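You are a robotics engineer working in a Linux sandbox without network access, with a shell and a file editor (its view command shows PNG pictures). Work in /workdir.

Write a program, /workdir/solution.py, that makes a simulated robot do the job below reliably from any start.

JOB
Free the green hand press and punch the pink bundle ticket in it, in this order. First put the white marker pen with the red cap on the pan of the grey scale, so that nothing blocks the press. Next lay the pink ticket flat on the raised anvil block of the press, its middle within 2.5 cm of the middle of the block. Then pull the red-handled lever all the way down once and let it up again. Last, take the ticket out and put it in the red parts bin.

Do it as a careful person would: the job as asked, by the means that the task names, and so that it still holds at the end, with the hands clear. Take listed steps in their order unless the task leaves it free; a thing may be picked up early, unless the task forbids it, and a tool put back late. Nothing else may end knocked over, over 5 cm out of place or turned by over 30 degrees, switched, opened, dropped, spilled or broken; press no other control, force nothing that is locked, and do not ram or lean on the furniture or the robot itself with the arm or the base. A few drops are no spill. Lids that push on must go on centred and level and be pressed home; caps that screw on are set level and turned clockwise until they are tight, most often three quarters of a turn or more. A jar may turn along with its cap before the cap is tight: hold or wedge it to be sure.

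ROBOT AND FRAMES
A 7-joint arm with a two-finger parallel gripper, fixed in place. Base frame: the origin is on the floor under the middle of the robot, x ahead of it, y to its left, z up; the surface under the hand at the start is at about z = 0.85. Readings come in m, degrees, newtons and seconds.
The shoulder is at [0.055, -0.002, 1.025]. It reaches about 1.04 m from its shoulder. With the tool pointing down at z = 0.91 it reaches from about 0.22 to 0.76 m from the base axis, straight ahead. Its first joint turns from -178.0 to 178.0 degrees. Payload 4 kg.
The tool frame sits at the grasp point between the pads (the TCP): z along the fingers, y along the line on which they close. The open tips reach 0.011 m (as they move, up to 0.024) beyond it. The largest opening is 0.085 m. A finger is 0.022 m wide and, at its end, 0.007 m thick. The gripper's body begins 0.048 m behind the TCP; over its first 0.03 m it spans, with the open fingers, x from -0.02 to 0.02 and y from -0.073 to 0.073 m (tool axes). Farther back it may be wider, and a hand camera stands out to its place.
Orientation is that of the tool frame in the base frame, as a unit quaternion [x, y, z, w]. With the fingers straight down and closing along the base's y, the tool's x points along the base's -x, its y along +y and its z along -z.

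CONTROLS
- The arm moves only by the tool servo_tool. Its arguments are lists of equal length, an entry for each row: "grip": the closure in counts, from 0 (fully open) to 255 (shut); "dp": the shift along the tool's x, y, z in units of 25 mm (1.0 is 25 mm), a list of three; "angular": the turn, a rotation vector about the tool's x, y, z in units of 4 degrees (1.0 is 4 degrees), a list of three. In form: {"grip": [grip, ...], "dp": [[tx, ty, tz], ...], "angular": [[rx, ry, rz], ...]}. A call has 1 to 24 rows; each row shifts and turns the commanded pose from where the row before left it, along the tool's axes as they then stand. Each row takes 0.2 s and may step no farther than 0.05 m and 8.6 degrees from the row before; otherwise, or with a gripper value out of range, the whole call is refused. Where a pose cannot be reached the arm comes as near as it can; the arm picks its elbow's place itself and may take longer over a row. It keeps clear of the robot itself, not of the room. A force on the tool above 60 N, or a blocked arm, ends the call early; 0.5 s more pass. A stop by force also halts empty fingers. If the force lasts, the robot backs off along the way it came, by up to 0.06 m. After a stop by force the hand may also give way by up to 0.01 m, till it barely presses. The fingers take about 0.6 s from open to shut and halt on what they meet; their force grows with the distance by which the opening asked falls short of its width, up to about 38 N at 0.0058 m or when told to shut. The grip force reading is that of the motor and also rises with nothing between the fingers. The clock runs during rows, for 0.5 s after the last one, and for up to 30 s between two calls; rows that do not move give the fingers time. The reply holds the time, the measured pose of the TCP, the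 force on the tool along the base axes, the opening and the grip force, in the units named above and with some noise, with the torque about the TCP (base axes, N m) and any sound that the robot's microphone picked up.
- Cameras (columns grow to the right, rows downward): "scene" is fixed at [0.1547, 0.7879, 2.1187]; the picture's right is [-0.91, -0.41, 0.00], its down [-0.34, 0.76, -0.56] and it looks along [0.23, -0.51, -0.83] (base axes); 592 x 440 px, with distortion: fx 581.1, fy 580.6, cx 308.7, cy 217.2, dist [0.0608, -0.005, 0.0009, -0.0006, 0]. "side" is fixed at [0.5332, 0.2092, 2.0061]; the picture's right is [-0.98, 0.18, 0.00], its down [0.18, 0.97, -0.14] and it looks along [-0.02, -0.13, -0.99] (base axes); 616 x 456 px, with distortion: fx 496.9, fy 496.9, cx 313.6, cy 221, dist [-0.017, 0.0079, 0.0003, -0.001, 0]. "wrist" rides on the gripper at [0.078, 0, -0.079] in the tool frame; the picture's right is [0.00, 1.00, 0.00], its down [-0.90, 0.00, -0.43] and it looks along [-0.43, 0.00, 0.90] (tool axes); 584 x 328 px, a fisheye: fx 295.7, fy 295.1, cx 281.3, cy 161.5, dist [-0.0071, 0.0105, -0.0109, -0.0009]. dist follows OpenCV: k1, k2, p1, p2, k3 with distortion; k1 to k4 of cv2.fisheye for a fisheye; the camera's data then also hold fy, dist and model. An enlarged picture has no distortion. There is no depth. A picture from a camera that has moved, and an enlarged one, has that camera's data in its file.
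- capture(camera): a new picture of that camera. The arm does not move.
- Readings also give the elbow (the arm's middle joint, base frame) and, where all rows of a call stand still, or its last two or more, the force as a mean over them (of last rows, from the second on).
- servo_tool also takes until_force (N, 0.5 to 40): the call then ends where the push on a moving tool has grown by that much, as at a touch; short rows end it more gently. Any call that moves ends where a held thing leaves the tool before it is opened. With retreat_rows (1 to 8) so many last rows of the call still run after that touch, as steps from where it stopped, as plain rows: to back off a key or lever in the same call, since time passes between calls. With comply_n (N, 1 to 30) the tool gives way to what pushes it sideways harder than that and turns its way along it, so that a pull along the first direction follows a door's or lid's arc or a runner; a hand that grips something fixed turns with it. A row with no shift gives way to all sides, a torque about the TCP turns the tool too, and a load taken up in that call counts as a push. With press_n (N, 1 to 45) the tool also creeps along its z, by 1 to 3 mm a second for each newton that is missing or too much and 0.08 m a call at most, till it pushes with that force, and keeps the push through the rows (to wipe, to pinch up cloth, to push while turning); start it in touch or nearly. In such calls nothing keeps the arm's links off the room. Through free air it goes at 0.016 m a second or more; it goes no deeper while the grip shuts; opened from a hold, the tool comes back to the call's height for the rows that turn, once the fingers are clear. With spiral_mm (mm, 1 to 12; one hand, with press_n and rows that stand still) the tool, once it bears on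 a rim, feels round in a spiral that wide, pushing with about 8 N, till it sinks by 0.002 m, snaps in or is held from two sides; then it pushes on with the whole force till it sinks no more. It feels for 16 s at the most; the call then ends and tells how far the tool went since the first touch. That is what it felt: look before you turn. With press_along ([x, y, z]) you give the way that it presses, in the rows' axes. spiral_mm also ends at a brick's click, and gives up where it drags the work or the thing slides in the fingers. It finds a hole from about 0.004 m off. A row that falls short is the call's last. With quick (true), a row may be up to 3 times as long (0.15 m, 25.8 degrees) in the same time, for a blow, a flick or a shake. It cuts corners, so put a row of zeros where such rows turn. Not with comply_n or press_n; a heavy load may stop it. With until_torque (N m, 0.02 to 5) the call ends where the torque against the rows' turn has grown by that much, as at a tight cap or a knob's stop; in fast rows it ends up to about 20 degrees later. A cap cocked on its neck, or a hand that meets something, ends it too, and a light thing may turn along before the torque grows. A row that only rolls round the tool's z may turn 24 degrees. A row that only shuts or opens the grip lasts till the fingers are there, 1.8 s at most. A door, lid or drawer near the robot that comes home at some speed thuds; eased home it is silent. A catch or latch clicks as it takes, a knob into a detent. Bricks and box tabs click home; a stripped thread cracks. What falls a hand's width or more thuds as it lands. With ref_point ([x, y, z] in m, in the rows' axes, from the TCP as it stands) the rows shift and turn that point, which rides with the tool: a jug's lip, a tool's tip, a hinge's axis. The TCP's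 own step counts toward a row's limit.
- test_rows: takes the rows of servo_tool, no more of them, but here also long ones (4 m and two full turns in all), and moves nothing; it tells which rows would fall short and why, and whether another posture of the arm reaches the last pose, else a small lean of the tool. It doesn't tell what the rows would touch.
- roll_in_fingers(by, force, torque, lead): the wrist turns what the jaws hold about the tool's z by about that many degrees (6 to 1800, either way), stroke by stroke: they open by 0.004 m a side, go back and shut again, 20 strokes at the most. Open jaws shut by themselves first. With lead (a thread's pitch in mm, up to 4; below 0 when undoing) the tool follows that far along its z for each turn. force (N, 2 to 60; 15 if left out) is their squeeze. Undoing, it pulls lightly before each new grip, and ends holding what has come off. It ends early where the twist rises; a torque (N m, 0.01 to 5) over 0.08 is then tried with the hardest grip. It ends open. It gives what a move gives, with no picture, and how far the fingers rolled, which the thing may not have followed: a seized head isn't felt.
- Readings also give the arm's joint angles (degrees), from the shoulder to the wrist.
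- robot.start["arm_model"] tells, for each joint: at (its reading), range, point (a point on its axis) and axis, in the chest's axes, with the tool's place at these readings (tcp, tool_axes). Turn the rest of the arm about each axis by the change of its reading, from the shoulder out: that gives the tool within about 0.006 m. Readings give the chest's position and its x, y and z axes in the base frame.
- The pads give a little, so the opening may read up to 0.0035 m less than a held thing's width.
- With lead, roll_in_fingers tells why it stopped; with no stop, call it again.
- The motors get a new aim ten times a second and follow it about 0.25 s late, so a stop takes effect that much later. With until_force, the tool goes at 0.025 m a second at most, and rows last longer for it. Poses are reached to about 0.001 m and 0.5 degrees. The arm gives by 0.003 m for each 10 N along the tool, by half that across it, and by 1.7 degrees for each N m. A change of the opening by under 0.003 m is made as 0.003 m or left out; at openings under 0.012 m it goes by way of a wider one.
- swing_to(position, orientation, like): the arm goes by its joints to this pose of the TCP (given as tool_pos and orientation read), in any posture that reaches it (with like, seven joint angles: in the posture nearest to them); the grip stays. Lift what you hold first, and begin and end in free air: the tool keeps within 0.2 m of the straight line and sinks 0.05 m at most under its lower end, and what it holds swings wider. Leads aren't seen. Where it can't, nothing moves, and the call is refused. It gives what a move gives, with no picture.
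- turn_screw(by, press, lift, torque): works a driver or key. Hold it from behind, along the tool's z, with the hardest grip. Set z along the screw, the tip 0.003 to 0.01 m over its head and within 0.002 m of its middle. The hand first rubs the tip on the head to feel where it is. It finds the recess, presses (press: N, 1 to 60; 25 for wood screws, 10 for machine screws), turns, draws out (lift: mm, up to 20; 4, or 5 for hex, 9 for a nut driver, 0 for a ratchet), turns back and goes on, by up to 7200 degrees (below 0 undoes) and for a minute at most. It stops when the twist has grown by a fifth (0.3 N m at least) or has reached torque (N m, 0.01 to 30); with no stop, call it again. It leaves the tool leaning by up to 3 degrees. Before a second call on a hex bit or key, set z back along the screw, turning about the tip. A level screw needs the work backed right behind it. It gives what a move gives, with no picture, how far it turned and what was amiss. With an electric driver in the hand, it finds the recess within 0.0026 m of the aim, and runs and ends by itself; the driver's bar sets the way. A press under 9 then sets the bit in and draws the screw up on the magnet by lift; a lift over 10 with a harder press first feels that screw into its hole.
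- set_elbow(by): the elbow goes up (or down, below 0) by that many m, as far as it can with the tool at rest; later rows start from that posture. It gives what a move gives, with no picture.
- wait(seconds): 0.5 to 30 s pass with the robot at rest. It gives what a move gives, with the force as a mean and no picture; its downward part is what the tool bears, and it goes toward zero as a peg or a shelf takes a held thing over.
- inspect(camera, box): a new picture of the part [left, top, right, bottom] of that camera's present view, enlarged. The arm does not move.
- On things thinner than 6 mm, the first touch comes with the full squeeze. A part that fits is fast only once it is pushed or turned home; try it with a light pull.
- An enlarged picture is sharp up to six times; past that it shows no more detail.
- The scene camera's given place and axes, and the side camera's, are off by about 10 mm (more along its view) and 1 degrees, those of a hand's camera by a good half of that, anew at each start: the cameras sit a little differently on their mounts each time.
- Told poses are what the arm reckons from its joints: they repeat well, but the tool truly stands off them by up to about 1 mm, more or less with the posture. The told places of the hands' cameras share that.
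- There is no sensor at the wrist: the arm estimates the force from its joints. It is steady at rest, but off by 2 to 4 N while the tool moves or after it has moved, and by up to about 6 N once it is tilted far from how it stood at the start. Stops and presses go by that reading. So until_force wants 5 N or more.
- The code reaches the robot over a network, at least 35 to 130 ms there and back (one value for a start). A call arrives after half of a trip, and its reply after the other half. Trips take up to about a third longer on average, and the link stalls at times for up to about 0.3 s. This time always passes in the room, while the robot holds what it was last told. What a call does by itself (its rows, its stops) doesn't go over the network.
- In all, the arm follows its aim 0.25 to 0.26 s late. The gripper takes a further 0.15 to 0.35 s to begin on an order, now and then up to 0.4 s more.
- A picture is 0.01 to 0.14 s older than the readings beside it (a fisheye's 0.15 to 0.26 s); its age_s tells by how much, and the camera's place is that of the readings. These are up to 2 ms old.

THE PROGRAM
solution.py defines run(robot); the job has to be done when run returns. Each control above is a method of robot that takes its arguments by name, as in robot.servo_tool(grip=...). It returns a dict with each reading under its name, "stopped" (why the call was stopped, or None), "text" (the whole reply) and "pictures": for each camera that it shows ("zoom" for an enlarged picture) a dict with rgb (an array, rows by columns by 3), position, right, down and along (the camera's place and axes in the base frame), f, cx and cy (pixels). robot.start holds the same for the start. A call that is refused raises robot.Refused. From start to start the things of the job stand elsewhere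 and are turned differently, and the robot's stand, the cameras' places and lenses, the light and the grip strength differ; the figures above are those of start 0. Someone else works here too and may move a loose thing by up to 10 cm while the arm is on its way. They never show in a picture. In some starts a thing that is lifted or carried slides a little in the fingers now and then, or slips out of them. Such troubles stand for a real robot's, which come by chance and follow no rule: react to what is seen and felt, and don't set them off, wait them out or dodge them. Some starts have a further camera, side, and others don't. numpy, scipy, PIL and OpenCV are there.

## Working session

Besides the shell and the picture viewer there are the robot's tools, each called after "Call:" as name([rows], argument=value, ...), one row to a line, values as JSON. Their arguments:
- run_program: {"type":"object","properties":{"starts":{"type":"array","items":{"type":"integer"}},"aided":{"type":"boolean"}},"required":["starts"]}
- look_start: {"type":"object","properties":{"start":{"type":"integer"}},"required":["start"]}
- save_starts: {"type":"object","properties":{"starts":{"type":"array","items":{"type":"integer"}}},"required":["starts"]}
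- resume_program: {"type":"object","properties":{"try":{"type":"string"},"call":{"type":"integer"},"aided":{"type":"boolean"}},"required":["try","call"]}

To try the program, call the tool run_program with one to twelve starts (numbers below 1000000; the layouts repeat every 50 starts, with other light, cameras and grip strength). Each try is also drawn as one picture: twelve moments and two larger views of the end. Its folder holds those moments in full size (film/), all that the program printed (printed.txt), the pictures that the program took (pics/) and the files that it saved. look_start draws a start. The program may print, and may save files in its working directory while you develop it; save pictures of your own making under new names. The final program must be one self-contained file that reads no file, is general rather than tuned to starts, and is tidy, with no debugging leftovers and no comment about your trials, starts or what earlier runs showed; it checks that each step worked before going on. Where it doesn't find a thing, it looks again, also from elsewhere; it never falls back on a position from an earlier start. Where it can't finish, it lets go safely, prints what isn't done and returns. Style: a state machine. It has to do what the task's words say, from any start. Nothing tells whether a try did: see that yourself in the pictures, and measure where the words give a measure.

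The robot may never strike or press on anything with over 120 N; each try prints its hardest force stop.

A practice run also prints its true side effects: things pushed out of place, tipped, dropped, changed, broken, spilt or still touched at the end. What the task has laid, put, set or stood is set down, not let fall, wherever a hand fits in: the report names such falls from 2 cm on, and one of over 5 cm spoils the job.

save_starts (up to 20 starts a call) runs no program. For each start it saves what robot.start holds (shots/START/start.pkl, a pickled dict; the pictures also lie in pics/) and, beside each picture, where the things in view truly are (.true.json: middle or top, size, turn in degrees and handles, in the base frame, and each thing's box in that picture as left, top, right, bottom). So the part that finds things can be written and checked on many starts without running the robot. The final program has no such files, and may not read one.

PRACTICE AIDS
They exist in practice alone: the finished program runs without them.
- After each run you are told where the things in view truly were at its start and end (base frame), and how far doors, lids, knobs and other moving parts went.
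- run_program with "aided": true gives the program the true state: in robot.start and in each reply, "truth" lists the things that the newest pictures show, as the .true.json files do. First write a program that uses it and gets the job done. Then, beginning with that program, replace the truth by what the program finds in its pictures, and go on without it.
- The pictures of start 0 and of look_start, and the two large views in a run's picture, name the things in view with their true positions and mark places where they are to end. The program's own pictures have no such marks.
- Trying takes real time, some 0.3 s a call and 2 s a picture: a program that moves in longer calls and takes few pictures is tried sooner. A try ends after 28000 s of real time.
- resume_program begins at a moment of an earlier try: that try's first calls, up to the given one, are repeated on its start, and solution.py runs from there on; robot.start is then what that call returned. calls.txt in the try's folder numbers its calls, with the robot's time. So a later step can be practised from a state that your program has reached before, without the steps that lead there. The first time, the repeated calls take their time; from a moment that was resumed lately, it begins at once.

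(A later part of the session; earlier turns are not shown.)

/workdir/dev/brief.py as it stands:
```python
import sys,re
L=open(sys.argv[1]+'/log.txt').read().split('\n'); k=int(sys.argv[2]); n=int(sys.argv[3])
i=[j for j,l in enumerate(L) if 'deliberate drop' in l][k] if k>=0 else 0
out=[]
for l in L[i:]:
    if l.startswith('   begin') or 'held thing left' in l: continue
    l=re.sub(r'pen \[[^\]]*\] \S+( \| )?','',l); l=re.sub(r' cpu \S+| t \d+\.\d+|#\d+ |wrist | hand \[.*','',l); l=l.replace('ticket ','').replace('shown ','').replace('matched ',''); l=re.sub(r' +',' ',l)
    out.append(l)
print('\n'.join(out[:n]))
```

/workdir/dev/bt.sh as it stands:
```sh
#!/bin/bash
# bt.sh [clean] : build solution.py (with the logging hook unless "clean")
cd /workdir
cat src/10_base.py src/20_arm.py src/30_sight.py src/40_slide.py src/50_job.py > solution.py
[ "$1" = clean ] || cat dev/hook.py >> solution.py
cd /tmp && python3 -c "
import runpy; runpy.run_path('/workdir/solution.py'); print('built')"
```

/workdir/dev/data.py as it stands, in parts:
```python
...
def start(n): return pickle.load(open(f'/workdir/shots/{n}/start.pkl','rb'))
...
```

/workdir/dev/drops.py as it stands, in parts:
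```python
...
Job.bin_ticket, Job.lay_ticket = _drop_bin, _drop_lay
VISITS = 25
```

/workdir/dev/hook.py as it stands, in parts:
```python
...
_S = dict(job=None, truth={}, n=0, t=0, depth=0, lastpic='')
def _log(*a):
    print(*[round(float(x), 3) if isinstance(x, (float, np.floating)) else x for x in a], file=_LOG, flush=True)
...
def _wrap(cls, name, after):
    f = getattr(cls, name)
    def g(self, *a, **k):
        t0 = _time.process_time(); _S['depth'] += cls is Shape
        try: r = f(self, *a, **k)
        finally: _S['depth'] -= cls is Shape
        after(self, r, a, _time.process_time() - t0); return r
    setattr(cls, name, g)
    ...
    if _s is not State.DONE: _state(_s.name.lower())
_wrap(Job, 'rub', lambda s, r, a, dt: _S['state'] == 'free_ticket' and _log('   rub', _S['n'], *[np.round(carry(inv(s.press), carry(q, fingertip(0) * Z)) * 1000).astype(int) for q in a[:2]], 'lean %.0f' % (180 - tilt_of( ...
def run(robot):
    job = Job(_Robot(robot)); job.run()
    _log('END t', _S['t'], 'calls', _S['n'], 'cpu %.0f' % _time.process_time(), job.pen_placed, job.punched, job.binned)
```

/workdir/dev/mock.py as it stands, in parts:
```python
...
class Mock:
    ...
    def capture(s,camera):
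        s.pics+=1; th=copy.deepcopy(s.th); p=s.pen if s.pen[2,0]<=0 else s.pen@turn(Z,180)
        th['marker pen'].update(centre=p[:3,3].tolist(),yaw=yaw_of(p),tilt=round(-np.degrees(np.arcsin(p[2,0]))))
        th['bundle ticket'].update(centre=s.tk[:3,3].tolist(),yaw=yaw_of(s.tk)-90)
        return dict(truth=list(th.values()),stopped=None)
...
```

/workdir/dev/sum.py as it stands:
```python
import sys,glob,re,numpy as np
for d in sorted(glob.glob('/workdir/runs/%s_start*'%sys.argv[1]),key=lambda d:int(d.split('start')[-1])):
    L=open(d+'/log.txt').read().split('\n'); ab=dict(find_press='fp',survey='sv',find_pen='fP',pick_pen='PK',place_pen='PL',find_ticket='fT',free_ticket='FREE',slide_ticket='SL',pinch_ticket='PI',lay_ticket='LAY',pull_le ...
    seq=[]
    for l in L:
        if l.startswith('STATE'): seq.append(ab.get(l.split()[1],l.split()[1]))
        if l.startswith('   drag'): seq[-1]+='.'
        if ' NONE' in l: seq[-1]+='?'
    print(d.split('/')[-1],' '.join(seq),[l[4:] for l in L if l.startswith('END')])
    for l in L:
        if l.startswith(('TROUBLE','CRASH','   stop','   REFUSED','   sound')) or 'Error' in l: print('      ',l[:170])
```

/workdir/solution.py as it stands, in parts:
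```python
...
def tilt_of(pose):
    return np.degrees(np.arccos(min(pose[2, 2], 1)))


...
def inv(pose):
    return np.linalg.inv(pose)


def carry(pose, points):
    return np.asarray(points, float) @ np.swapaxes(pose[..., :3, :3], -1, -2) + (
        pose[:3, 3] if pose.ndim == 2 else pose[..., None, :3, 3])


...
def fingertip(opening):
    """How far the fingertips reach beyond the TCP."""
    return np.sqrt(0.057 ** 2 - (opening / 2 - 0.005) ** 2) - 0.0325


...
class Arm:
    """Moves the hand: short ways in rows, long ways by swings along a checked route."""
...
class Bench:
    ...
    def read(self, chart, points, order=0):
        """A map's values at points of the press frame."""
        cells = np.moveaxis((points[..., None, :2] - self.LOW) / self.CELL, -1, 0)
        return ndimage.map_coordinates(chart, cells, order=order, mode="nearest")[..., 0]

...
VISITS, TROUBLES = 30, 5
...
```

View /workdir/dev/m1.png

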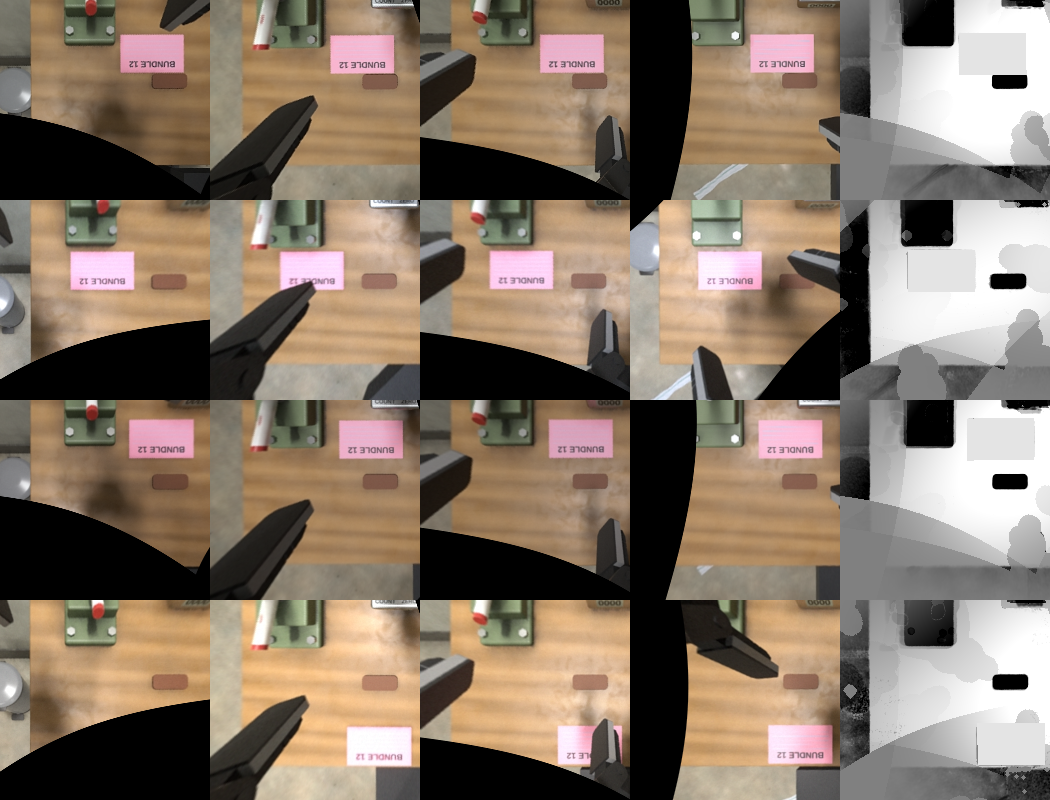

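```bash
cd /workdir && python3 - <<'EOF'
s=open('dev/hook.py').read()
a=s.index("_wrap(Job, 'rub'"); b=s.index("def run(robot):")
s=s[:a]+'''_touch0 = Arm.touch
def _touch1(s, pose, *a):
    j = _S['job']
    if _S['state'] == 'free_ticket': _log('   go', *[np.round(carry(inv(j.press), carry(q, fingertip(0) * Z)) * 1000).astype(int) for q in (s.pose, pose)], 'lean %.0f' % (180 - tilt_of(pose)))
    return _touch0(s, pose, *a)
Arm.touch = _touch1
'''+s[b:]
open('dev/hook.py','w').write(s)
s=open('dev/drops.py').read().replace("VISITS = 25\n","VISITS, TROUBLES = 45, 7\n"); open('dev/drops.py','w').write(s)
EOF
dev/bt.sh && cat dev/drops.py >> solution.py
```

```text
built
```

Call:
run_program(starts=[14,15,16,17,18,19], aided=true)

```text
start 14: the program ran to its end; ended at 418 s after 243 calls; force stops 0; side effects: none; picture: runs/016_start14/film.png
truly, at the start (base frame, m): marker pen middle [0.523, 0.379, 0.907], turned 1.0 degrees; bench scale pan top [0.394, 0.02, 0.868], turned -90.0 degrees; bundle ticket middle [0.322, 0.328, 0.851], turned 90.0 degrees; snap press anvil top [0.541, 0.38, 0.89], turned -90.0 degrees; snap press lever middle [0.532, 0.38, 1.046], turned to -55.0 degrees (shut -55.0, open 0.0); packed bin middle [0.613, -0.03, 0.912], turned 90.0 degrees; bench scale middle [0.376, 0.02, 0.859], turned -90.0 degrees; bench scale tare button middle [0.29, -0.035, 0.869], slid to -0.0 (shut 0.0, open 0.002); zero key middle [0.562, 0.156, 0.897], slid to -0.0 (shut 0.0, open 0.005); sealer arm middle [0.556, -0.286, 0.985], turned to -16.0 degrees (shut -16.0, open 0.0); poly bag middle [0.349, -0.24, 0.85], its own corners [[0.276, -0.19, 0.85], [0.276, -0.29, 0.851], [0.416, -0.29, 0.85], [0.416, -0.19, 0.85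]], 100% lying open; leather tab middle [0.376, 0.22, 0.852], turned -90.0 degrees; count key middle [0.562, 0.199, 0.897], slid to -0.0 (shut 0.0, open 0.005); tally counter middle [0.556, 0.18, 0.871], turned -90.0 degrees; bag sealer middle [0.556, -0.32, 0.9], turned -90.0 degrees
truly, at the end (base frame, m): marker pen middle [0.392, 0.017, 0.876], turned -47.0 degrees; bench scale pan top [0.394, 0.02, 0.868], turned -90.0 degrees; bundle ticket middle [0.549, 0.084, 0.851], turned 3.0 degrees; snap press anvil top [0.541, 0.38, 0.89], turned -90.0 degrees; snap press lever middle [0.532, 0.38, 1.046], turned to -55.0 degrees (shut -55.0, open 0.0); packed bin middle [0.613, -0.03, 0.913], turned 90.0 degrees; zero key middle [0.562, 0.156, 0.897], slid to -0.0 (shut 0.0, open 0.005); count key middle [0.562, 0.199, 0.897], slid to -0.0 (shut 0.0, open 0.005); tally counter middle [0.556, 0.18, 0.871], turned -90.0 degrees; bench scale middle [0.376, 0.02, 0.859], turned -90.0 degrees; parts scoop middle [0.736, 0.16, 0.871], turned -90.0 degrees; leather tab middle [0.376, 0.22, 0.852], turned -90.0 degrees; bench scale tare button middle [0.29, -0.035, 0.869], slid to -0.0 (shut 0.0, open 0.002); sealer arm middle [0.556, -0.286, 0.985], turned to -16.0 degrees (shut -16.0, open 0.0); bag sealer middle [0.556, -0.32, 0.9], turned -90.0 degrees; poly bag middle [0.349, -0.24, 0.85], its own corners [[0.276, -0.19, 0.85], [0.276, -0.29, 0.851], [0.416, -0.29, 0.85], [0.416, -0.19, 0.85]], 100% lying open
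truly, parts that move: snap press lever turns from -55 (shut) to 0 (open) degrees: -55 at the start, -55 to -0 on the way, -55 at the end; bench scale tare button slides from 0 (shut) to 2 (open) mm: -0 at the start, -0 to -0 on the way, -0 at the end; zero key slides from 0 (shut) to 5 (open) mm: -0 at the start, -0 to -0 on the way, -0 at the end; sealer arm turns from -16 (shut) to 0 (open) degrees: -16 at the start, -16 to -16 on the way, -16 at the end; count key slides from 0 (shut) to 5 (open) mm: -0 at the start, -0 to -0 on the way, -0 at the end
LAY_TICKET: deliberate
BIN_TICKET: deliberate
FREE_TICKET: the ticket is hemmed in
FREE_TICKET: the ticket is hemmed in
FREE_TICKET: the ticket is hemmed in
FREE_TICKET: the ticket is hemmed in
FREE_TICKET: the ticket is hemmed in
FREE_TICKET: the ticket is hemmed in
FREE_TICKET: the ticket is hemmed in
Not done: the ticket is not in the bin

start 15: the program ran to its end; ended at 601 s after 345 calls; force stops 0; side effects: none; picture: runs/016_start15/film.png
truly, at the start (base frame, m): marker pen middle [0.603, -0.137, 0.907], turned -44.0 degrees; bench scale pan top [0.257, -0.3, 0.868], turned -135.0 degrees; bundle ticket middle [0.497, -0.066, 0.851], turned 45.0 degrees; snap press anvil top [0.616, -0.149, 0.89], turned -135.0 degrees; snap press lever middle [0.61, -0.143, 1.046], turned to -55.0 degrees (shut -55.0, open 0.0); packed bin middle [0.408, -0.646, 0.912], turned -42.0 degrees; leather tab middle [0.386, -0.146, 0.852], turned -135.0 degrees; count key middle [0.503, -0.292, 0.897], slid to -0.0 (shut 0.0, open 0.005); zero key middle [0.472, -0.322, 0.897], slid to -0.0 (shut 0.0, open 0.005); bench scale middle [0.245, -0.287, 0.859], turned -135.0 degrees; tally counter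 middle [0.485, -0.301, 0.871], turned -135.0 degrees; bench scale tare button middle [0.145, -0.265, 0.869], slid to -0.0 (shut 0.0, open 0.002)
truly, at the end (base frame, m): marker pen middle [0.261, -0.298, 0.877], turned -179.0 degrees; bench scale pan top [0.257, -0.3, 0.868], turned -135.0 degrees; bundle ticket middle [0.428, -0.667, 0.855], turned 46.0 degrees; snap press anvil top [0.616, -0.149, 0.89], turned -135.0 degrees; snap press lever middle [0.61, -0.143, 1.046], turned to -55.0 degrees (shut -55.0, open 0.0); packed bin middle [0.409, -0.646, 0.913], turned -42.0 degrees; bench scale middle [0.245, -0.287, 0.859], turned -135.0 degrees; bench scale tare button middle [0.145, -0.265, 0.869], slid to -0.0 (shut 0.0, open 0.002); zero key middle [0.472, -0.322, 0.897], slid to -0.0 (shut 0.0, open 0.005); leather tab middle [0.386, -0.146, 0.852], turned -136.0 degrees; count key middle [0.503, -0.292, 0.897], slid to -0.0 (shut 0.0, open 0.005); tally counter middle [0.485, -0.301, 0.871], turned -135.0 degrees; poly bag middle [0.042, -0.452, 0.85], its own corners [[0.025, -0.365, 0.85], [-0.045, -0.436, 0.851], [0.054, -0.535, 0.85], [0.125, -0.464, 0.85]], 100% lying open; sealer arm middle [0.156, -0.63, 0.985], turned to -16.0 degrees (shut -16.0, open 0.0); parts scoop middle [0.598, -0.443, 0.871], turned -135.0 degrees
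truly, parts that move: snap press lever turns from -55 (shut) to 0 (open) degrees: -55 at the start, -55 to 0 on the way, -55 at the end; count key slides from 0 (shut) to 5 (open) mm: -0 at the start, -0 to -0 on the way, -0 at the end; zero key slides from 0 (shut) to 5 (open) mm: -0 at the start, -0 to -0 on the way, -0 at the end; bench scale tare button slides from 0 (shut) to 2 (open) mm: -0 at the start, -0 to -0 on the way, -0 at the end; sealer arm turns from -16 (shut) to 0 (open) degrees: -16 at the start, -16 to -16 on the way, -16 at the end
LAY_TICKET: deliberate
PINCH_TICKET: the fingers did not get the ticket
BIN_TICKET: deliberate
BIN_TICKET: deliberate

start 16: the program ran to its end; ended at 401 s after 233 calls; force stops 0; side effects: ticket was dropped, not set down; bundle ticket was let fall 13 cm into its place; picture: runs/016_start16/film.png
truly, at the start (base frame, m): marker pen middle [0.579, -0.523, 0.907], turned -89.0 degrees; bench scale pan top [0.22, -0.394, 0.868], turned 180.0 degrees; bundle ticket middle [0.65, -0.351, 0.851], turned 0.0 degrees; snap press anvil top [0.58, -0.541, 0.89], turned 180.0 degrees; snap press lever middle [0.58, -0.532, 1.046], turned to -55.0 degrees (shut -55.0, open 0.0); packed bin middle [0.029, -0.73, 0.912], turned 84.0 degrees
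truly, at the end (base frame, m): marker pen middle [0.221, -0.391, 0.877], turned -135.0 degrees; bench scale pan top [0.22, -0.394, 0.868], turned -180.0 degrees; bundle ticket middle [0.293, -0.52, 0.861], turned -139.0 degrees; snap press anvil top [0.58, -0.541, 0.89], turned 180.0 degrees; snap press lever middle [0.58, -0.532, 1.046], turned to -55.0 degrees (shut -55.0, open 0.0); packed bin middle [0.029, -0.73, 0.912], turned 84.0 degrees; zero key middle [0.362, -0.568, 0.897], slid to -0.0 (shut 0.0, open 0.005); count key middle [0.405, -0.567, 0.897], slid to -0.0 (shut 0.0, open 0.005); tally counter middle [0.386, -0.562, 0.871], turned -179.0 degrees; bench scale middle [0.22, -0.376, 0.859], turned -180.0 degrees; leather tab middle [0.42, -0.376, 0.852], turned -180.0 degrees; bench scale tare button middle [0.165, -0.29, 0.869], slid to -0.0 (shut 0.0, open 0.002); parts scoop middle [0.36, -0.736, 0.871], turned 180.0 degrees; top left drawer unit drawer middle [0.349, -0.463, 0.729], slid to 0.0 (shut 0.0, open 0.475); sealer arm middle [-0.086, -0.556, 0.985], turned to -16.0 degrees (shut -16.0, open 0.0); poly bag middle [-0.04, -0.349, 0.85], its own corners [[0.01, -0.276, 0.85], [-0.09, -0.276, 0.851], [-0.09, -0.416, 0.85], [0.01, -0.416, 0.85]], 100% lying open
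truly, parts that move: snap press lever turns from -55 (shut) to 0 (open) degrees: -55 at the start, -55 to -0 on the way, -55 at the end; count key slides from 0 (shut) to 5 (open) mm: -0 at the start, -0 to -0 on the way, -0 at the end; zero key slides from 0 (shut) to 5 (open) mm: -0 at the start, -0 to -0 on the way, -0 at the end; top left drawer unit drawer slides from 0 (shut) to 475 (open) mm: 0 at the start, 0 to 0 on the way, 0 at the end; bench scale tare button slides from 0 (shut) to 2 (open) mm: -0 at the start, -0 to -0 on the way, -0 at the end; sealer arm turns from -16 (shut) to 0 (open) degrees: -16 at the start, -16 to -16 on the way, -16 at the end; second left drawer unit drawer slides from 0 (shut) to 475 (open) mm: 0 at the start, 0 to 0 on the way, 0 at the end
LAY_TICKET: deliberate
BIN_TICKET: deliberate
FREE_TICKET: the ticket is hemmed in
FREE_TICKET: the ticket is hemmed in
FREE_TICKET: the ticket is hemmed in
FREE_TICKET: the ticket is hemmed in
FREE_TICKET: the ticket is hemmed in
FREE_TICKET: the ticket is hemmed in
FREE_TICKET: the ticket is hemmed in
Not done: the ticket is not in the bin

start 17: the program ran to its end; ended at 631 s after 375 calls; force stops 0; side effects: none; picture: runs/016_start17/film.png
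truly, at the start (base frame, m): marker pen middle [0.523, 0.379, 0.907], turned 1.0 degrees; bench scale pan top [0.394, 0.02, 0.868], turned -90.0 degrees; bundle ticket middle [0.238, 0.333, 0.851], turned 90.0 degrees; snap press anvil top [0.541, 0.38, 0.89], turned -90.0 degrees; snap press lever middle [0.532, 0.38, 1.046], turned to -55.0 degrees (shut -55.0, open 0.0); packed bin middle [0.613, -0.03, 0.912], turned 90.0 degrees; bench scale middle [0.376, 0.02, 0.859], turned -90.0 degrees; bench scale tare button middle [0.29, -0.035, 0.869], slid to -0.0 (shut 0.0, open 0.002); zero key middle [0.562, 0.156, 0.897], slid to -0.0 (shut 0.0, open 0.005); leather tab middle [0.376, 0.22, 0.852], turned -90.0 degrees; sealer arm middle [0.556, -0.286, 0.985], turned to -16.0 degrees (shut -16.0, open 0.0); poly bag middle [0.349, -0.24, 0.85], its own corners [[0.276, -0.19, 0.85], [0.276, -0.29, 0.851], [0.416, -0.29, 0.85], [0.416, -0.19, 0.85]], 100% lying open; count key middle [0.562, 0.199, 0.897], slid to -0.0 (shut 0.0, open 0.005); tally counter middle [0.556, 0.18, 0.871], turned -90.0 degrees; bag sealer middle [0.556, -0.32, 0.9], turned -90.0 degrees
truly, at the end (base frame, m): 
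truly, parts that move: snap press lever turns from -55 (shut) to 0 (open) degrees: -55 at the start, -55 to 0 on the way, -55 at the end; bench scale tare button slides from 0 (shut) to 2 (open) mm: -0 at the start, -0 to -0 on the way, -0 at the end; zero key slides from 0 (shut) to 5 (open) mm: -0 at the start, -0 to -0 on the way, -0 at the end; sealer arm turns from -16 (shut) to 0 (open) degrees: -16 at the start, -16 to -16 on the way, -16 at the end; count key slides from 0 (shut) to 5 (open) mm: -0 at the start, -0 to -0 on the way, -0 at the end; top left drawer unit drawer slides from 0 (shut) to 475 (open) mm: 0 at the start, 0 to 0 on the way, 0 at the end; second left drawer unit drawer slides from 0 (shut) to 475 (open) mm: 0 at the start, 0 to 0 on the way, 0 at the end; third left drawer unit drawer slides from 0 (shut) to 475 (open) mm: -0 at the start, -0 to -0 on the way, -0 at the end
LAY_TICKET: deliberate
BIN_TICKET: deliberate
BIN_TICKET: deliberate
solution.py:89: RuntimeWarning: invalid value encountered in arccos
  return np.degrees(np.arccos(min(pose[2, 2], 1)))

start 18: the program ran to its end; ended at 825 s after 524 calls; force stops 1, the hardest at 60 N; side effects: none; picture: runs/016_start18/film.png
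truly, at the start (base frame, m): marker pen middle [0.523, 0.329, 0.907], turned 1.0 degrees; bench scale pan top [0.394, -0.03, 0.868], turned -90.0 degrees; bundle ticket middle [0.243, 0.4, 0.851], turned 90.0 degrees; snap press anvil top [0.541, 0.33, 0.89], turned -90.0 degrees; snap press lever middle [0.532, 0.33, 1.046], turned to -55.0 degrees (shut -55.0, open 0.0); packed bin middle [0.613, -0.08, 0.912], turned 90.0 degrees; bench scale middle [0.376, -0.03, 0.859], turned -90.0 degrees; bench scale tare button middle [0.29, -0.085, 0.869], slid to -0.0 (shut 0.0, open 0.002); zero key middle [0.562, 0.106, 0.897], slid to -0.0 (shut 0.0, open 0.005); leather tab middle [0.376, 0.17, 0.852], turned -90.0 degrees; count key middle [0.562, 0.149, 0.897], slid to -0.0 (shut 0.0, open 0.005); tally counter middle [0.556, 0.13, 0.871], turned -90.0 degrees; poly bag middle [0.349, -0.29, 0.85], its own corners [[0.276, -0.24, 0.85], [0.276, -0.34, 0.851], [0.416, -0.34, 0.85], [0.416, -0.24, 0.85]], 100% lying open; sealer arm middle [0.556, -0.336, 0.985], turned to -16.0 degrees (shut -16.0, open 0.0)
truly, at the end (base frame, m): 
truly, parts that move: snap press lever turns from -55 (shut) to 0 (open) degrees: -55 at the start, -55 to 0 on the way, -55 at the end; bench scale tare button slides from 0 (shut) to 2 (open) mm: -0 at the start, -0 to -0 on the way, -0 at the end; zero key slides from 0 (shut) to 5 (open) mm: -0 at the start, -0 to -0 on the way, -0 at the end; count key slides from 0 (shut) to 5 (open) mm: -0 at the start, -0 to -0 on the way, -0 at the end; sealer arm turns from -16 (shut) to 0 (open) degrees: -16 at the start, -16 to -16 on the way, -16 at the end; second left drawer unit drawer slides from 0 (shut) to 475 (open) mm: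 0 at the start, 0 to 0 on the way, 0 at the end; top left drawer unit drawer slides from 0 (shut) to 475 (open) mm: 0 at the start, 0 to 0 on the way, 0 at the end; third left drawer unit drawer slides from 0 (shut) to 475 (open) mm: -0 at the start, -0 to -0 on the way, -0 at the end
LAY_TICKET: deliberate
BIN_TICKET: deliberate
BIN_TICKET: deliberate

start 19: the program ran to its end; ended at 623 s after 378 calls; force stops 0; side effects: none; picture: runs/016_start19/film.png
truly, at the start (base frame, m): marker pen middle [0.523, 0.479, 0.907], turned 1.0 degrees; bench scale pan top [0.394, 0.12, 0.868], turned -90.0 degrees; bundle ticket middle [0.431, 0.355, 0.851], turned 90.0 degrees; snap press anvil top [0.541, 0.48, 0.89], turned -90.0 degrees; snap press lever middle [0.532, 0.48, 1.046], turned to -55.0 degrees (shut -55.0, open 0.0); packed bin middle [0.736, -0.099, 0.912], turned -172.0 degrees; bench scale tare button middle [0.29, 0.065, 0.869], slid to -0.0 (shut 0.0, open 0.002); bench scale middle [0.376, 0.12, 0.859], turned -90.0 degrees; sealer arm middle [0.556, -0.186, 0.985], turned to -16.0 degrees (shut -16.0, open 0.0); poly bag middle [0.349, -0.14, 0.85], its own corners [[0.276, -0.09, 0.85], [0.276, -0.19, 0.851], [0.416, -0.19, 0.85], [0.416, -0.09, 0.85]], 100% lying open; bag sealer middle [0.556, -0.22, 0.9], turned -90.0 degrees; zero key middle [0.562, 0.256, 0.897], slid to -0.0 (shut 0.0, open 0.005); poly bag middle [0.349, -0.265, 0.85], its own corners [[0.276, -0.215, 0.85], [0.276, -0.315, 0.851], [0.416, -0.315, 0.85], [0.416, -0.215, 0.85]], 100% lying open; tally counter middle [0.556, 0.28, 0.871], turned -90.0 degrees; count key middle [0.562, 0.299, 0.897], slid to -0.0 (shut 0.0, open 0.005); leather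 tab middle [0.376, 0.32, 0.852], turned -90.0 degrees
truly, at the end (base frame, m): marker pen middle [0.392, 0.123, 0.877], turned -46.0 degrees; bench scale pan top [0.394, 0.12, 0.868], turned -90.0 degrees; bundle ticket middle [0.766, -0.094, 0.855], turned 97.0 degrees; snap press anvil top [0.541, 0.48, 0.89], turned -90.0 degrees; snap press lever middle [0.532, 0.48, 1.046], turned to -55.0 degrees (shut -55.0, open 0.0); packed bin middle [0.738, -0.099, 0.913], turned -172.0 degrees; bench scale middle [0.376, 0.12, 0.859], turned -90.0 degrees; bench scale tare button middle [0.29, 0.065, 0.869], slid to -0.0 (shut 0.0, open 0.002); zero key middle [0.562, 0.256, 0.897], slid to -0.0 (shut 0.0, open 0.005); leather tab middle [0.376, 0.32, 0.852], turned -90.0 degrees; count key middle [0.562, 0.299, 0.897], slid to -0.0 (shut 0.0, open 0.005); tally counter middle [0.556, 0.28, 0.871], turned -90.0 degrees; poly bag middle [0.349, -0.14, 0.85], its own corners [[0.276, -0.09, 0.85], [0.276, -0.19, 0.851], [0.416, -0.19, 0.85], [0.416, -0.09, 0.85]], 100% lying open; sealer arm middle [0.556, -0.186, 0.985], turned to -16.0 degrees (shut -16.0, open 0.0)
truly, parts that move: snap press lever turns from -55 (shut) to 0 (open) degrees: -55 at the start, -55 to 0 on the way, -55 at the end; bench scale tare button slides from 0 (shut) to 2 (open) mm: -0 at the start, -0 to -0 on the way, -0 at the end; sealer arm turns from -16 (shut) to 0 (open) degrees: -16 at the start, -16 to -16 on the way, -16 at the end; zero key slides from 0 (shut) to 5 (open) mm: -0 at the start, -0 to -0 on the way, -0 at the end; count key slides from 0 (shut) to 5 (open) mm: -0 at the start, -0 to -0 on the way, -0 at the end; second left drawer unit drawer slides from 0 (shut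) to 475 (open) mm: 0 at the start, 0 to 0 on the way, 0 at the end; third left drawer unit drawer slides from 0 (shut) to 475 (open) mm: -0 at the start, -0 to -0 on the way, -0 at the end
LAY_TICKET: deliberate
BIN_TICKET: deliberate
BIN_TICKET: deliberate
```

```bash
cd /workdir && python3 dev/sum.py 016 | grep -v "held thing\|thud\|deliberate\|hemmed"; python3 dev/brief.py runs/016_start18 0 400 | grep -n -B12 -A8 "60" | grep -B14 -A8 "stop.*60" | head -60
```

```text
016_start14 fp sv PK PL fT SL.. PI LAY REC fT SL. PI LAY fT LV fT PI BIN REC fT FREE fT FREE fT FREE fT FREE REC fT FREE REC fT FREE REC fT FREE REC fT FREE REC fT FREE REC fT FREE REC fT GIVEUP ['t 417.9 calls 243 cpu 42 True True False']
016_start15 fp sv PK PL fT? SL. PI LAY REC fT SL.. PI REC fT SL.. PI LAY fT LV fT PI BIN REC fT SL...... PI BIN REC fT FREE fT SL.... PI BIN fT fP ['t 601.0 calls 345 cpu 29 True True True']
       TROUBLE pinch_ticket the fingers did not get the ticket
016_start16 fp sv PK PL fT SL. PI LAY REC fT FREE fT FREE fT SL. PI LAY fT LV fT PI BIN REC fT FREE fT FREE REC fT FREE REC fT FREE REC fT FREE REC fT FREE REC fT FREE REC fT FREE REC fT GIVEUP ['t 400.6 calls 233 cpu 38 True True False']
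016_start17 fp sv PK PL fT SL.. PI LAY REC fT FREE fT SL. PI LAY fT LV fT PI BIN REC fT SL......... PI BIN REC fT FREE fT FREE fT SL...... PI BIN fT fP ['t 630.8 calls 375 cpu 30 True True True']
016_start18 fp sv PK PL fT SL. PI LAY REC fT FREE fT SL... PI LAY fT LV fT PI BIN REC fT FREE fT FREE fT SL................... PI BIN REC fT SL............ PI BIN fT fP ['t 824.6 calls 524 cpu 38 True True True']
          REFUSED 7 swing_to it found no way there; nothing moved
          stop 107 stopped in row 5: the force on the tool passed its limit at 60 N (the readings are from after the stop); the commanded pose is now the measured one
016_start19 fp sv PK PL fT SL........ PI LAY REC fT SL.. PI LAY fT LV fT PI BIN REC fT FREE fT SL.. PI BIN REC fT SL........ PI BIN fT fP ['t 623.4 calls 378 cpu 28 True True True']
11- touch 93 True left 4.3 F [ 0.2 -0.1 1.4]
12- go [-117 -64 1] [-149 20 1] lean 20
13- touch 95 False left 1.9 F [-0.4 1.4 -0.1]
14-STATE find_call 97
15- pic 100 t 190.6 [-128 79 1] 76/0
16- find 1.0 0.923 at [-127 82 -1] yaw 166 tilt 2 ERR [ 0.1 -2.6 -1.8 0.5]
17- fit 1.0 0.913 at [-128 81 1] yaw 166 tilt 0 ERR [ 1. -2. 0. 0.4]
18-STATE slide_call 100
19- plan
20- pic 103 t 194.6 [-128 79 1] 76/0
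21- fit 0.962 0.99 at [-129 81 1] yaw 166 tilt 0 ERR [ 1.9 -1.6 0. 0.3]
22- touch 106 True left 8.2 F [-0.3 0.6 -0.4]
23: stop 107 stopped in row 5: the force on the tool passed its limit at 60 N (the readings are from after the stop); the commanded pose is now the measured one
24- drag 109 [-129.1 81.1 -14.1] -> [-175. 101.5 -15. ]
25- pic 110 t 203.0 [-127 79 1] 76/0
26- fit 0.538 1.0 at [-128 81 1] yaw 166 tilt 0 ERR [ 1.9 -1.5 0. 0.6]
27- touch 113 True left 8.1 F [-0.7 0. 1.7]
28- drag 117 [-128.1 81. -13.7] -> [-175. 101.5 -15. ]
29- pic 118 t 212.7 [-170 100 1] 75/0
30- fit 0.856 0.955 at [-171 102 1] yaw 165 tilt 0 ERR [ 1.9 -1.6 0. 0.4]
31- touch 121 True left 9.1 F [0.2 0. 0.1]
```

```bash
cd /workdir && python3 dev/brief.py runs/016_start14 1 44; echo ------; python3 dev/brief.py runs/016_start16 1 24; echo -----; python3 dev/brief.py runs/016_start18 0 12; grep -n "begin 10[0-4]" runs/016_start18/log.txt; grep -n "^107\|^106\|^108" runs/016_start18/calls.txt | cut -c1-300
```

```text
TROUBLE deliberate drop at [ -63.3 -301.9] 0.15 56
STATE recover call 165
STATE find_call 166
 pic 170 t 302.9 [ -53 -301 18] 15/15
 find 1.0 0.923 at [ -55 -299 26] yaw 104 tilt 17 ERR [ 2.4 1.3 7.9 -0.5]
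 pic 172 t 305.3 [ -53 -301 18] 15/15
 find 1.0 0.952 at [ -54 -302 14] yaw -75 tilt 15 ERR [-1. 1.1 -3.6 -0.2]
STATE free_call 172
 plan
 go [-137 -317 57] [-136 -316 15] lean 0
 touch 176 True left 2.7 F [ 0. -1.3 1.4]
 go [-136 -317 18] [ -86 -284 18] lean 0
 touch 177 False left 0.8 F [-0.3 -1.3 -0.2]
STATE find_call 178
 pic 182 t 327.6 [ -13 -300 11] 2/11
 find 1.0 0.779 at [ -15 -301 25] yaw 93 tilt 12 ERR [-0.4 1.3 13.6 0.9]
 pic 184 t 330.8 [ -13 -300 11] 2/11
 find 1.0 0.827 at [ -14 -301 11] yaw 93 tilt 11 ERR [-0.5 0.2 0.5 0.8]
STATE free_call 184
 plan
 go [ -96 -333 57] [ -96 -333 15] lean 20
 touch 189 True left 6.6 F [-1. -0.7 0.7]
 go [ -96 -332 21] [ -70 -330 21] lean 20
 touch 190 False left 0.5 F [-1.7 -1.4 -0.2]
STATE find_call 191
 pic 195 t 353.8 [ -5 -297 10] 4/10
 find 1.0 0.863 at [ -7 -297 18] yaw 94 tilt 10 ERR [0.1 1.1 7.6 0.4]
 pic 197 t 356.0 [ -5 -297 10] 4/10
 find 1.0 0.908 at [ -6 -297 14] yaw 95 tilt 9 ERR [0.5 0.7 3.7 0.8]
STATE free_call 197
 plan
 go [ -90 -302 58] [ -90 -303 15] lean 0
 touch 201 True left 2.6 F [ 1.4 -0.8 1.3]
 go [ -90 -302 18] [ -51 -292 18] lean 0
 touch 202 False left 0.9 F [-0.9 -1.5 -0.4]
STATE find_call 203
 pic 207 t 376.6 [ 7 -297 1] 3/0
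 find 1.0 0.923 at [ 5 -297 10] yaw 91 tilt 16 ERR [ 0.5 1.6 8.6 -2.2]
 pic 209 t 378.1 [ 7 -297 1] 3/0
 find 1.0 0.985 at [ 8 -298 -1] yaw 93 tilt 1 ERR [-0.5 -1.3 -1.5 -0.2]
 fit 1.0 0.985 at [ 8 -297 1] yaw 93 tilt 0 ERR [-0.3 -1.1 0. -0.2]
STATE free_call 209
 plan
TROUBLE free_the is hemmed in
------
TROUBLE deliberate drop at [ -54.8 -259.5] 0.16 66
STATE recover call 168
STATE find_call 169
 pic 173 t 323.2 [ -31 -299 14] -56/18
 find 1.0 0.99 at [ -33 -301 12] yaw -145 tilt 17 ERR [-2.2 -0.6 -1.7 1.3]
 pic 175 t 326.2 [ -31 -299 14] -56/18
 find 1.0 0.986 at [ -33 -300 13] yaw -145 tilt 17 ERR [-2. -0.1 -0.9 1.6]
STATE free_call 175
 plan
 go [ -88 -321 57] [ -88 -321 15] lean 0
 touch 180 True left 2.7 F [ 1.3 -1.1 4.1]
 go [ -89 -321 18] [ -69 -304 18] lean 0
 touch 181 False left 0.3 F [0.1 0.6 2. ]
STATE find_call 182
 pic 185 t 344.8 [ -21 -287 11] -49/18
 find 1.0 0.981 at [ -22 -286 7] yaw -139 tilt 18 ERR [ 0.2 1. -3.8 0.3]
 pic 187 t 346.6 [ -21 -287 11] -49/18
 find 1.0 0.947 at [ -22 -286 9] yaw -139 tilt 18 ERR [ 0.1 1. -2.3 0.2]
STATE free_call 187
 plan
TROUBLE free_the is hemmed in
STATE recover call 187
STATE find_call 188
 pic 191 t 351.6 [ -21 -287 11] -49/18
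-----
TROUBLE deliberate drop at -106
STATE recover call 78
STATE find_call 80
 pic 86 t 163.7 [-110 21 13] 92/21
 find 1.0 1.0 at [-108 20 10] yaw 2 tilt 21 ERR [-1.6 0.9 -3.5 0.7]
 pic 89 t 167.3 [-110 21 13] 92/21
 find 1.0 0.995 at [-110 22 12] yaw 2 tilt 21 ERR [ 0.2 -0.5 -1. 0.8]
STATE free_call 89
 plan
 go [-116 -63 39] [-116 -63 -3] lean 20
 touch 93 True left 4.3 F [ 0.2 -0.1 1.4]
 go [-117 -64 1] [-149 20 1] lean 20
84:   begin 102 0 of 2 q [ 49  37   0  77   1  66 117] cpu 0.4
106:106 200.8 s servo_tool
107:107 201.8 s servo_tool
108:108 203.0 s servo_tool
```

```bash
cd /workdir && python3 dev/brief.py runs/016_start15 0 42 | grep -v touch; python3 - <<'EOF'
import cv2,glob,numpy as np
def f(run,pat): return sorted(glob.glob(f'/workdir/runs/{run}/pics/*{pat}*.png'),key=lambda s:int(s.split('/')[-1].split('_')[0]))
ims=[cv2.imread(f('016_start14','wrist')[-1]),cv2.imread(f('016_start16','wrist')[-1])]
L=[p for p in f('016_start18','wrist') if 100<int(p.split('/')[-1].split('_')[0])<135]; print(L)
ims+=[cv2.imread(p) for p in L[1:3]]
cv2.imwrite('/workdir/dev/m1.png',np.vstack([np.hstack(ims[:2]),np.hstack(ims[2:4])]))
EOF
```

```text
TROUBLE deliberate drop at -48
STATE recover call 68
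STATE find_call 70
 pic 74 t 132.7 [-146 34 1] 75/0
 find 0.808 1.0 at [-144 31 -3] yaw 165 tilt 1 ERR [-3.3 1.7 -4.4 0.4]
 pic 76 t 135.3 [-146 34 1] 75/0
 find 1.0 1.0 at [-145 33 -5] yaw 165 tilt 1 ERR [-1.9 -0.1 -6. 0.4]
 fit 1.0 1.0 at [-148 34 1] yaw 165 tilt 0 ERR [1.4 0.6 0. 0.4]
STATE slide_call 76
 plan
 pic 78 t 138.0 [-146 34 1] 75/0
 fit 0.99 0.981 at [-148 34 1] yaw 165 tilt 0 ERR [1.5 0.7 0. 0.3]
 drag 85 [-148.1 33.5 -14.9] -> [-175. 101.5 -15. ]
 pic 86 t 148.1 [-172 99 1] 76/0
 fit 0.875 0.945 at [-173 100 1] yaw 165 tilt 0 ERR [ 1.6 -0.7 0. -0.4]
 drag 93 [-172.9 100.1 -14.6] -> [-175. 101.5 0. ]
 pic 94 t 157.5 [-172 103 1] 94/0
 fit 0.952 0.929 at [-174 103 1] yaw -176 tilt 0 ERR [ 1.3 -0.4 0. 0.1]
STATE pinch_call 94
 pic 98 t 164.5 [-172 103 1] 94/0
 fit 0.663 1.0 at [-165 104 1] yaw 4 tilt 0 ERR [-7.8 -1.3 0. 0.5]
TROUBLE pinch_the fingers did not get the ticket
STATE recover call 102
STATE find_call 105
 pic 110 t 188.9 [-202 60 1] 94/0
 find 1.0 1.0 at [-200 61 1] yaw -176 tilt 3 ERR [-2.4 -1. -0.4 0.1]
 fit 1.0 1.0 at [-200 62 1] yaw -176 tilt 0 ERR [-2.7 -1.3 0. 0.2]
STATE slide_call 110
 plan
 pic 114 t 199.1 [-202 60 1] 94/0
 fit 1.0 0.981 at [-204 60 1] yaw -176 tilt 0 ERR [1.6 0.2 0. 0.4]
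 drag 121 [-203.8 60. 4.1] -> [-180. 96.5 0. ]
 pic 122 t 209.5 [-175 95 1] 88/0
 fit 0.923 0.906 at [-177 96 1] yaw 178 tilt 0 ERR [ 1.8 -0.1 0. 0.5]
 drag 129 [-177. 95.6 -1.8] -> [-175. 101.5 0. ]
 pic 130 t 217.8 [-172 101 1] 90/0
 fit 0.875 0.912 at [-174 101 1] yaw -180 tilt 0 ERR [2. 0.3 0. 0.3]
STATE pinch_call 130
['/workdir/runs/016_start18/pics/108_wrist.png', '/workdir/runs/016_start18/pics/112_wrist.png', '/workdir/runs/016_start18/pics/125_wrist.png', '/workdir/runs/016_start18/pics/128_wrist.png']
```

View /workdir/dev/m1.png

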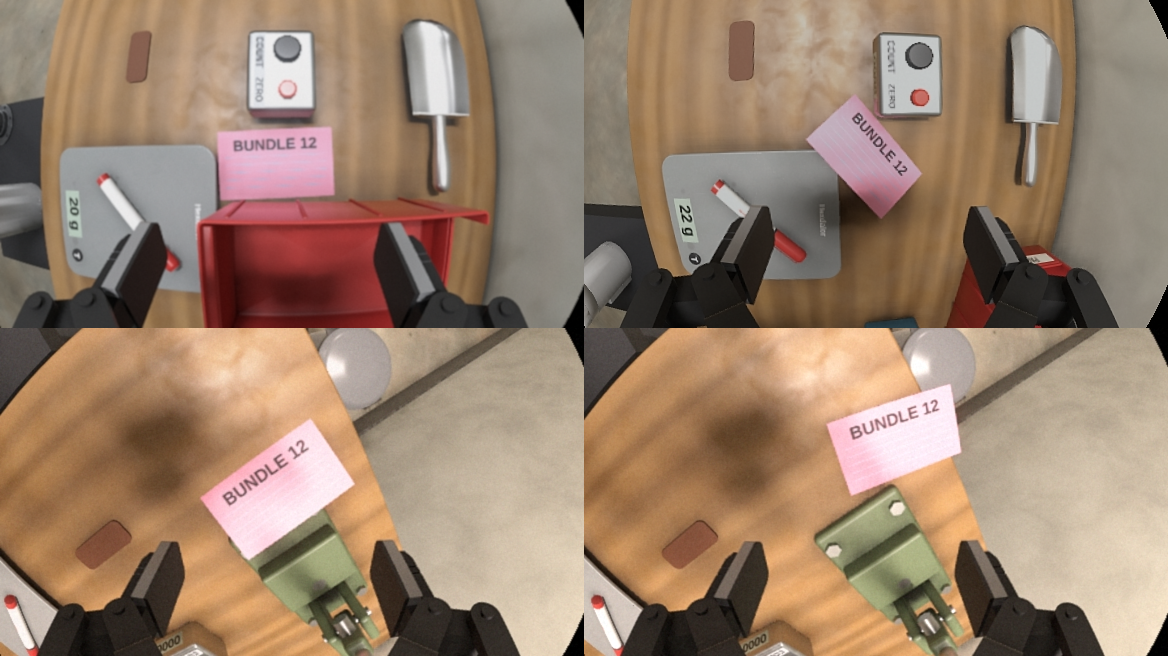

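```bash
cd /workdir && cat > solution.py <<'EOF'
def run(robot):
    print(robot.start["text"][:900])
    robot.capture(camera="scene"); robot.capture(camera="wrist")
EOF
```

```text
(no output)
```

Call:
resume_program(try="016_start18", call=107)

```text
start 18: the program ran to its end; ended at 202 s after 2 calls; force stops 1, the hardest at 60 N; side effects: none; picture: runs/017_start18/film.png
truly, at the start (base frame, m): marker pen middle [0.523, 0.329, 0.907], turned 1.0 degrees; bench scale pan top [0.394, -0.03, 0.868], turned -90.0 degrees; bundle ticket middle [0.243, 0.4, 0.851], turned 90.0 degrees; snap press anvil top [0.541, 0.33, 0.89], turned -90.0 degrees; snap press lever middle [0.532, 0.33, 1.046], turned to -55.0 degrees (shut -55.0, open 0.0); packed bin middle [0.613, -0.08, 0.912], turned 90.0 degrees; bench scale middle [0.376, -0.03, 0.859], turned -90.0 degrees; bench scale tare button middle [0.29, -0.085, 0.869], slid to -0.0 (shut 0.0, open 0.002); zero key middle [0.562, 0.106, 0.897], slid to -0.0 (shut 0.0, open 0.005); leather tab middle [0.376, 0.17, 0.852], turned -90.0 degrees; count key middle [0.562, 0.149, 0.897], slid to -0.0 (shut 0.0, open 0.005); tally counter middle [0.556, 0.13, 0.871], turned -90.0 degrees; poly bag middle [0.349, -0.29, 0.85], its own corners [[0.276, -0.24, 0.85], [0.276, -0.34, 0.851], [0.416, -0.34, 0.85], [0.416, -0.24, 0.85]], 100% lying open; sealer arm middle [0.556, -0.336, 0.985], turned to -16.0 degrees (shut -16.0, open 0.0)
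truly, at the end (base frame, m): marker pen middle [0.39, -0.028, 0.877], turned -44.0 degrees; bench scale pan top [0.394, -0.03, 0.868], turned -90.0 degrees; bundle ticket middle [0.413, 0.407, 0.851], turned 75.0 degrees; snap press anvil top [0.541, 0.33, 0.89], turned -90.0 degrees; snap press lever middle [0.532, 0.33, 1.046], turned to -55.0 degrees (shut -55.0, open 0.0); packed bin middle [0.613, -0.08, 0.912], turned 90.0 degrees; leather tab middle [0.376, 0.17, 0.852], turned -90.0 degrees; count key middle [0.562, 0.149, 0.897], slid to -0.0 (shut 0.0, open 0.005); tally counter middle [0.556, 0.13, 0.871], turned -90.0 degrees; zero key middle [0.562, 0.106, 0.897], slid to -0.0 (shut 0.0, open 0.005); parts scoop middle [0.736, 0.11, 0.871], turned -90.0 degrees; bench scale middle [0.376, -0.03, 0.859], turned -90.0 degrees; second left drawer unit drawer middle [0.463, 0.099, 0.585], slid to 0.0 (shut 0.0, open 0.475)
truly, parts that move: snap press lever turns from -55 (shut) to 0 (open) degrees: -55 at the start, -55 to -55 on the way, -55 at the end; bench scale tare button slides from 0 (shut) to 2 (open) mm: -0 at the start, -0 to -0 on the way, -0 at the end; zero key slides from 0 (shut) to 5 (open) mm: -0 at the start, -0 to -0 on the way, -0 at the end; count key slides from 0 (shut) to 5 (open) mm: -0 at the start, -0 to -0 on the way, -0 at the end; sealer arm turns from -16 (shut) to 0 (open) degrees: -16 at the start, -16 to -16 on the way, -16 at the end; second left drawer unit drawer slides from 0 (shut) to 475 (open) mm: 0 at the start, 0 to 0 on the way, 0 at the end
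t: 202.0
tool_pos: [0.4187, 0.3934, 0.9088]
orientation: [0.119, 0.993, 0.003, 0.002]
wrist_force: [0.9, -1.0, -1.3]
torque: [0.25, 0.12, -0.13]
grip_width: 0.0
finger_force: 32.5
joint angles: [45.5, 36.7, -3.4, 80.7, 2.3, 62.2, 117.1]
elbow: [0.2399, 0.175, 1.362]
joints allow a turn about the tool's z of: [340.0, -100.0]
chest position: [0.0, -0.0001, 1.0248]
chest axes: [[1.0, 0.0, 0.0], [0.0, 1.0, 0.0], [0.0, 0.0, 1.0]]
stops so far: 1, the hardest at 60 N
```

```bash
cd /workdir && ls runs/017_start18 runs/017_start18/pics runs/016_start18/film; cat > solution.py <<'EOF'
def run(robot):
    print(robot.start["text"][:420])
    import numpy as np
    d = robot.capture(camera="scene")["pictures"]["scene"]
    p = np.array([0.45, 0.36, 1.16]) - d["position"]
    c = np.array([p @ d["right"], p @ d["down"]]) / (p @ d["along"]) * d["f"] + (d["cx"], d["cy"])
    robot.inspect(camera="scene", box=[int(max(v, 0)) for v in (c[0] - 80, c[1] - 60, c[0] + 80, c[1] + 60)])
EOF
```

```text
runs/016_start18/film:
00_0s.png
01_32s.png
02_71s.png
03_93s.png
04_141s.png
05_197s.png
06_277s.png
07_391s.png
08_538s.png
09_634s.png
10_742s.png
11_825s.png

runs/017_start18:
calls.txt
film
film.png
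pics
printed.txt
solution.py

runs/017_start18/pics:
136_scene.json
136_scene.png
137_wrist.json
137_wrist.png
```

Call:
resume_program(try="016_start18", call=106)

```text
start 18: the program ran to its end; ended at 201 s after 2 calls; force stops 1, the hardest at 60 N; side effects: ticket is still touched; picture: runs/018_start18/film.png
truly, at the start (base frame, m): marker pen middle [0.523, 0.329, 0.907], turned 1.0 degrees; bench scale pan top [0.394, -0.03, 0.868], turned -90.0 degrees; bundle ticket middle [0.243, 0.4, 0.851], turned 90.0 degrees; snap press anvil top [0.541, 0.33, 0.89], turned -90.0 degrees; snap press lever middle [0.532, 0.33, 1.046], turned to -55.0 degrees (shut -55.0, open 0.0); packed bin middle [0.613, -0.08, 0.912], turned 90.0 degrees; bench scale middle [0.376, -0.03, 0.859], turned -90.0 degrees; bench scale tare button middle [0.29, -0.085, 0.869], slid to -0.0 (shut 0.0, open 0.002); zero key middle [0.562, 0.106, 0.897], slid to -0.0 (shut 0.0, open 0.005); leather tab middle [0.376, 0.17, 0.852], turned -90.0 degrees; count key middle [0.562, 0.149, 0.897], slid to -0.0 (shut 0.0, open 0.005); tally counter middle [0.556, 0.13, 0.871], turned -90.0 degrees; poly bag middle [0.349, -0.29, 0.85], its own corners [[0.276, -0.24, 0.85], [0.276, -0.34, 0.851], [0.416, -0.34, 0.85], [0.416, -0.24, 0.85]], 100% lying open; sealer arm middle [0.556, -0.336, 0.985], turned to -16.0 degrees (shut -16.0, open 0.0)
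truly, at the end (base frame, m): marker pen middle [0.39, -0.028, 0.877], turned -44.0 degrees; bench scale pan top [0.394, -0.03, 0.868], turned -90.0 degrees; bundle ticket middle [0.413, 0.407, 0.851], turned 75.0 degrees; snap press anvil top [0.541, 0.33, 0.89], turned -90.0 degrees; snap press lever middle [0.532, 0.33, 1.046], turned to -55.0 degrees (shut -55.0, open 0.0); packed bin middle [0.613, -0.08, 0.912], turned 90.0 degrees; leather tab middle [0.376, 0.17, 0.852], turned -90.0 degrees; count key middle [0.562, 0.149, 0.897], slid to -0.0 (shut 0.0, open 0.005); tally counter middle [0.556, 0.13, 0.871], turned -90.0 degrees; zero key middle [0.562, 0.106, 0.897], slid to -0.0 (shut 0.0, open 0.005); second left drawer unit drawer middle [0.463, 0.099, 0.585], slid to 0.0 (shut 0.0, open 0.475); parts scoop middle [0.736, 0.11, 0.871], turned -90.0 degrees; bench scale middle [0.376, -0.03, 0.859], turned -90.0 degrees
truly, parts that move: snap press lever turns from -55 (shut) to 0 (open) degrees: -55 at the start, -55 to -55 on the way, -55 at the end; bench scale tare button slides from 0 (shut) to 2 (open) mm: -0 at the start, -0 to -0 on the way, -0 at the end; zero key slides from 0 (shut) to 5 (open) mm: -0 at the start, -0 to -0 on the way, -0 at the end; count key slides from 0 (shut) to 5 (open) mm: -0 at the start, -0 to -0 on the way, -0 at the end; sealer arm turns from -16 (shut) to 0 (open) degrees: -16 at the start, -16 to -16 on the way, -16 at the end; second left drawer unit drawer slides from 0 (shut) to 475 (open) mm: 0 at the start, 0 to 0 on the way, 0 at the end
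t: 201.0
tool_pos: [0.4184, 0.3934, 0.8763]
orientation: [0.119, 0.993, 0.003, 0.001]
wrist_force: [-1.5, -1.1, 0.9]
torque: [0.28, -0.21, -0.12]
grip_width: 0.0
finger_force: 30.5
joint angles: [45.7, 38.9, -3.0, 83.1, 2.1, 57.6, 117.2]
elbow: [0.2479, 0.185, 1.352]
joints allow a turn about the tool's z of: [340.0, -100.0]
chest position: [0.0, -0.0001, 1.0248]
chest axes: [[1.0, 0.0, 0.0], [0.0, 1.0, 0.0], [0.0, 0
```

```bash
cd /workdir && ls runs/018_start18/pics; cp runs/018_start18/pics/*zoom*.png dev/m1.png; grep -n "^10[3-7]" runs/016_start18/calls.txt; ls runs/016_start18
```

```text
135_scene.json
135_scene.png
136_zoom.json
136_zoom.png
103:103 196.1 s servo_tool
104:104 197.3 s servo_tool
105:105 199.3 s servo_tool
106:106 200.8 s servo_tool
107:107 201.8 s servo_tool
calls.txt
film
film.png
log.txt
map100.png
map191.png
map204.png
map215.png
map391.png
map52.png
map89.png
pics
printed.txt
shots.txt
solution.py
```

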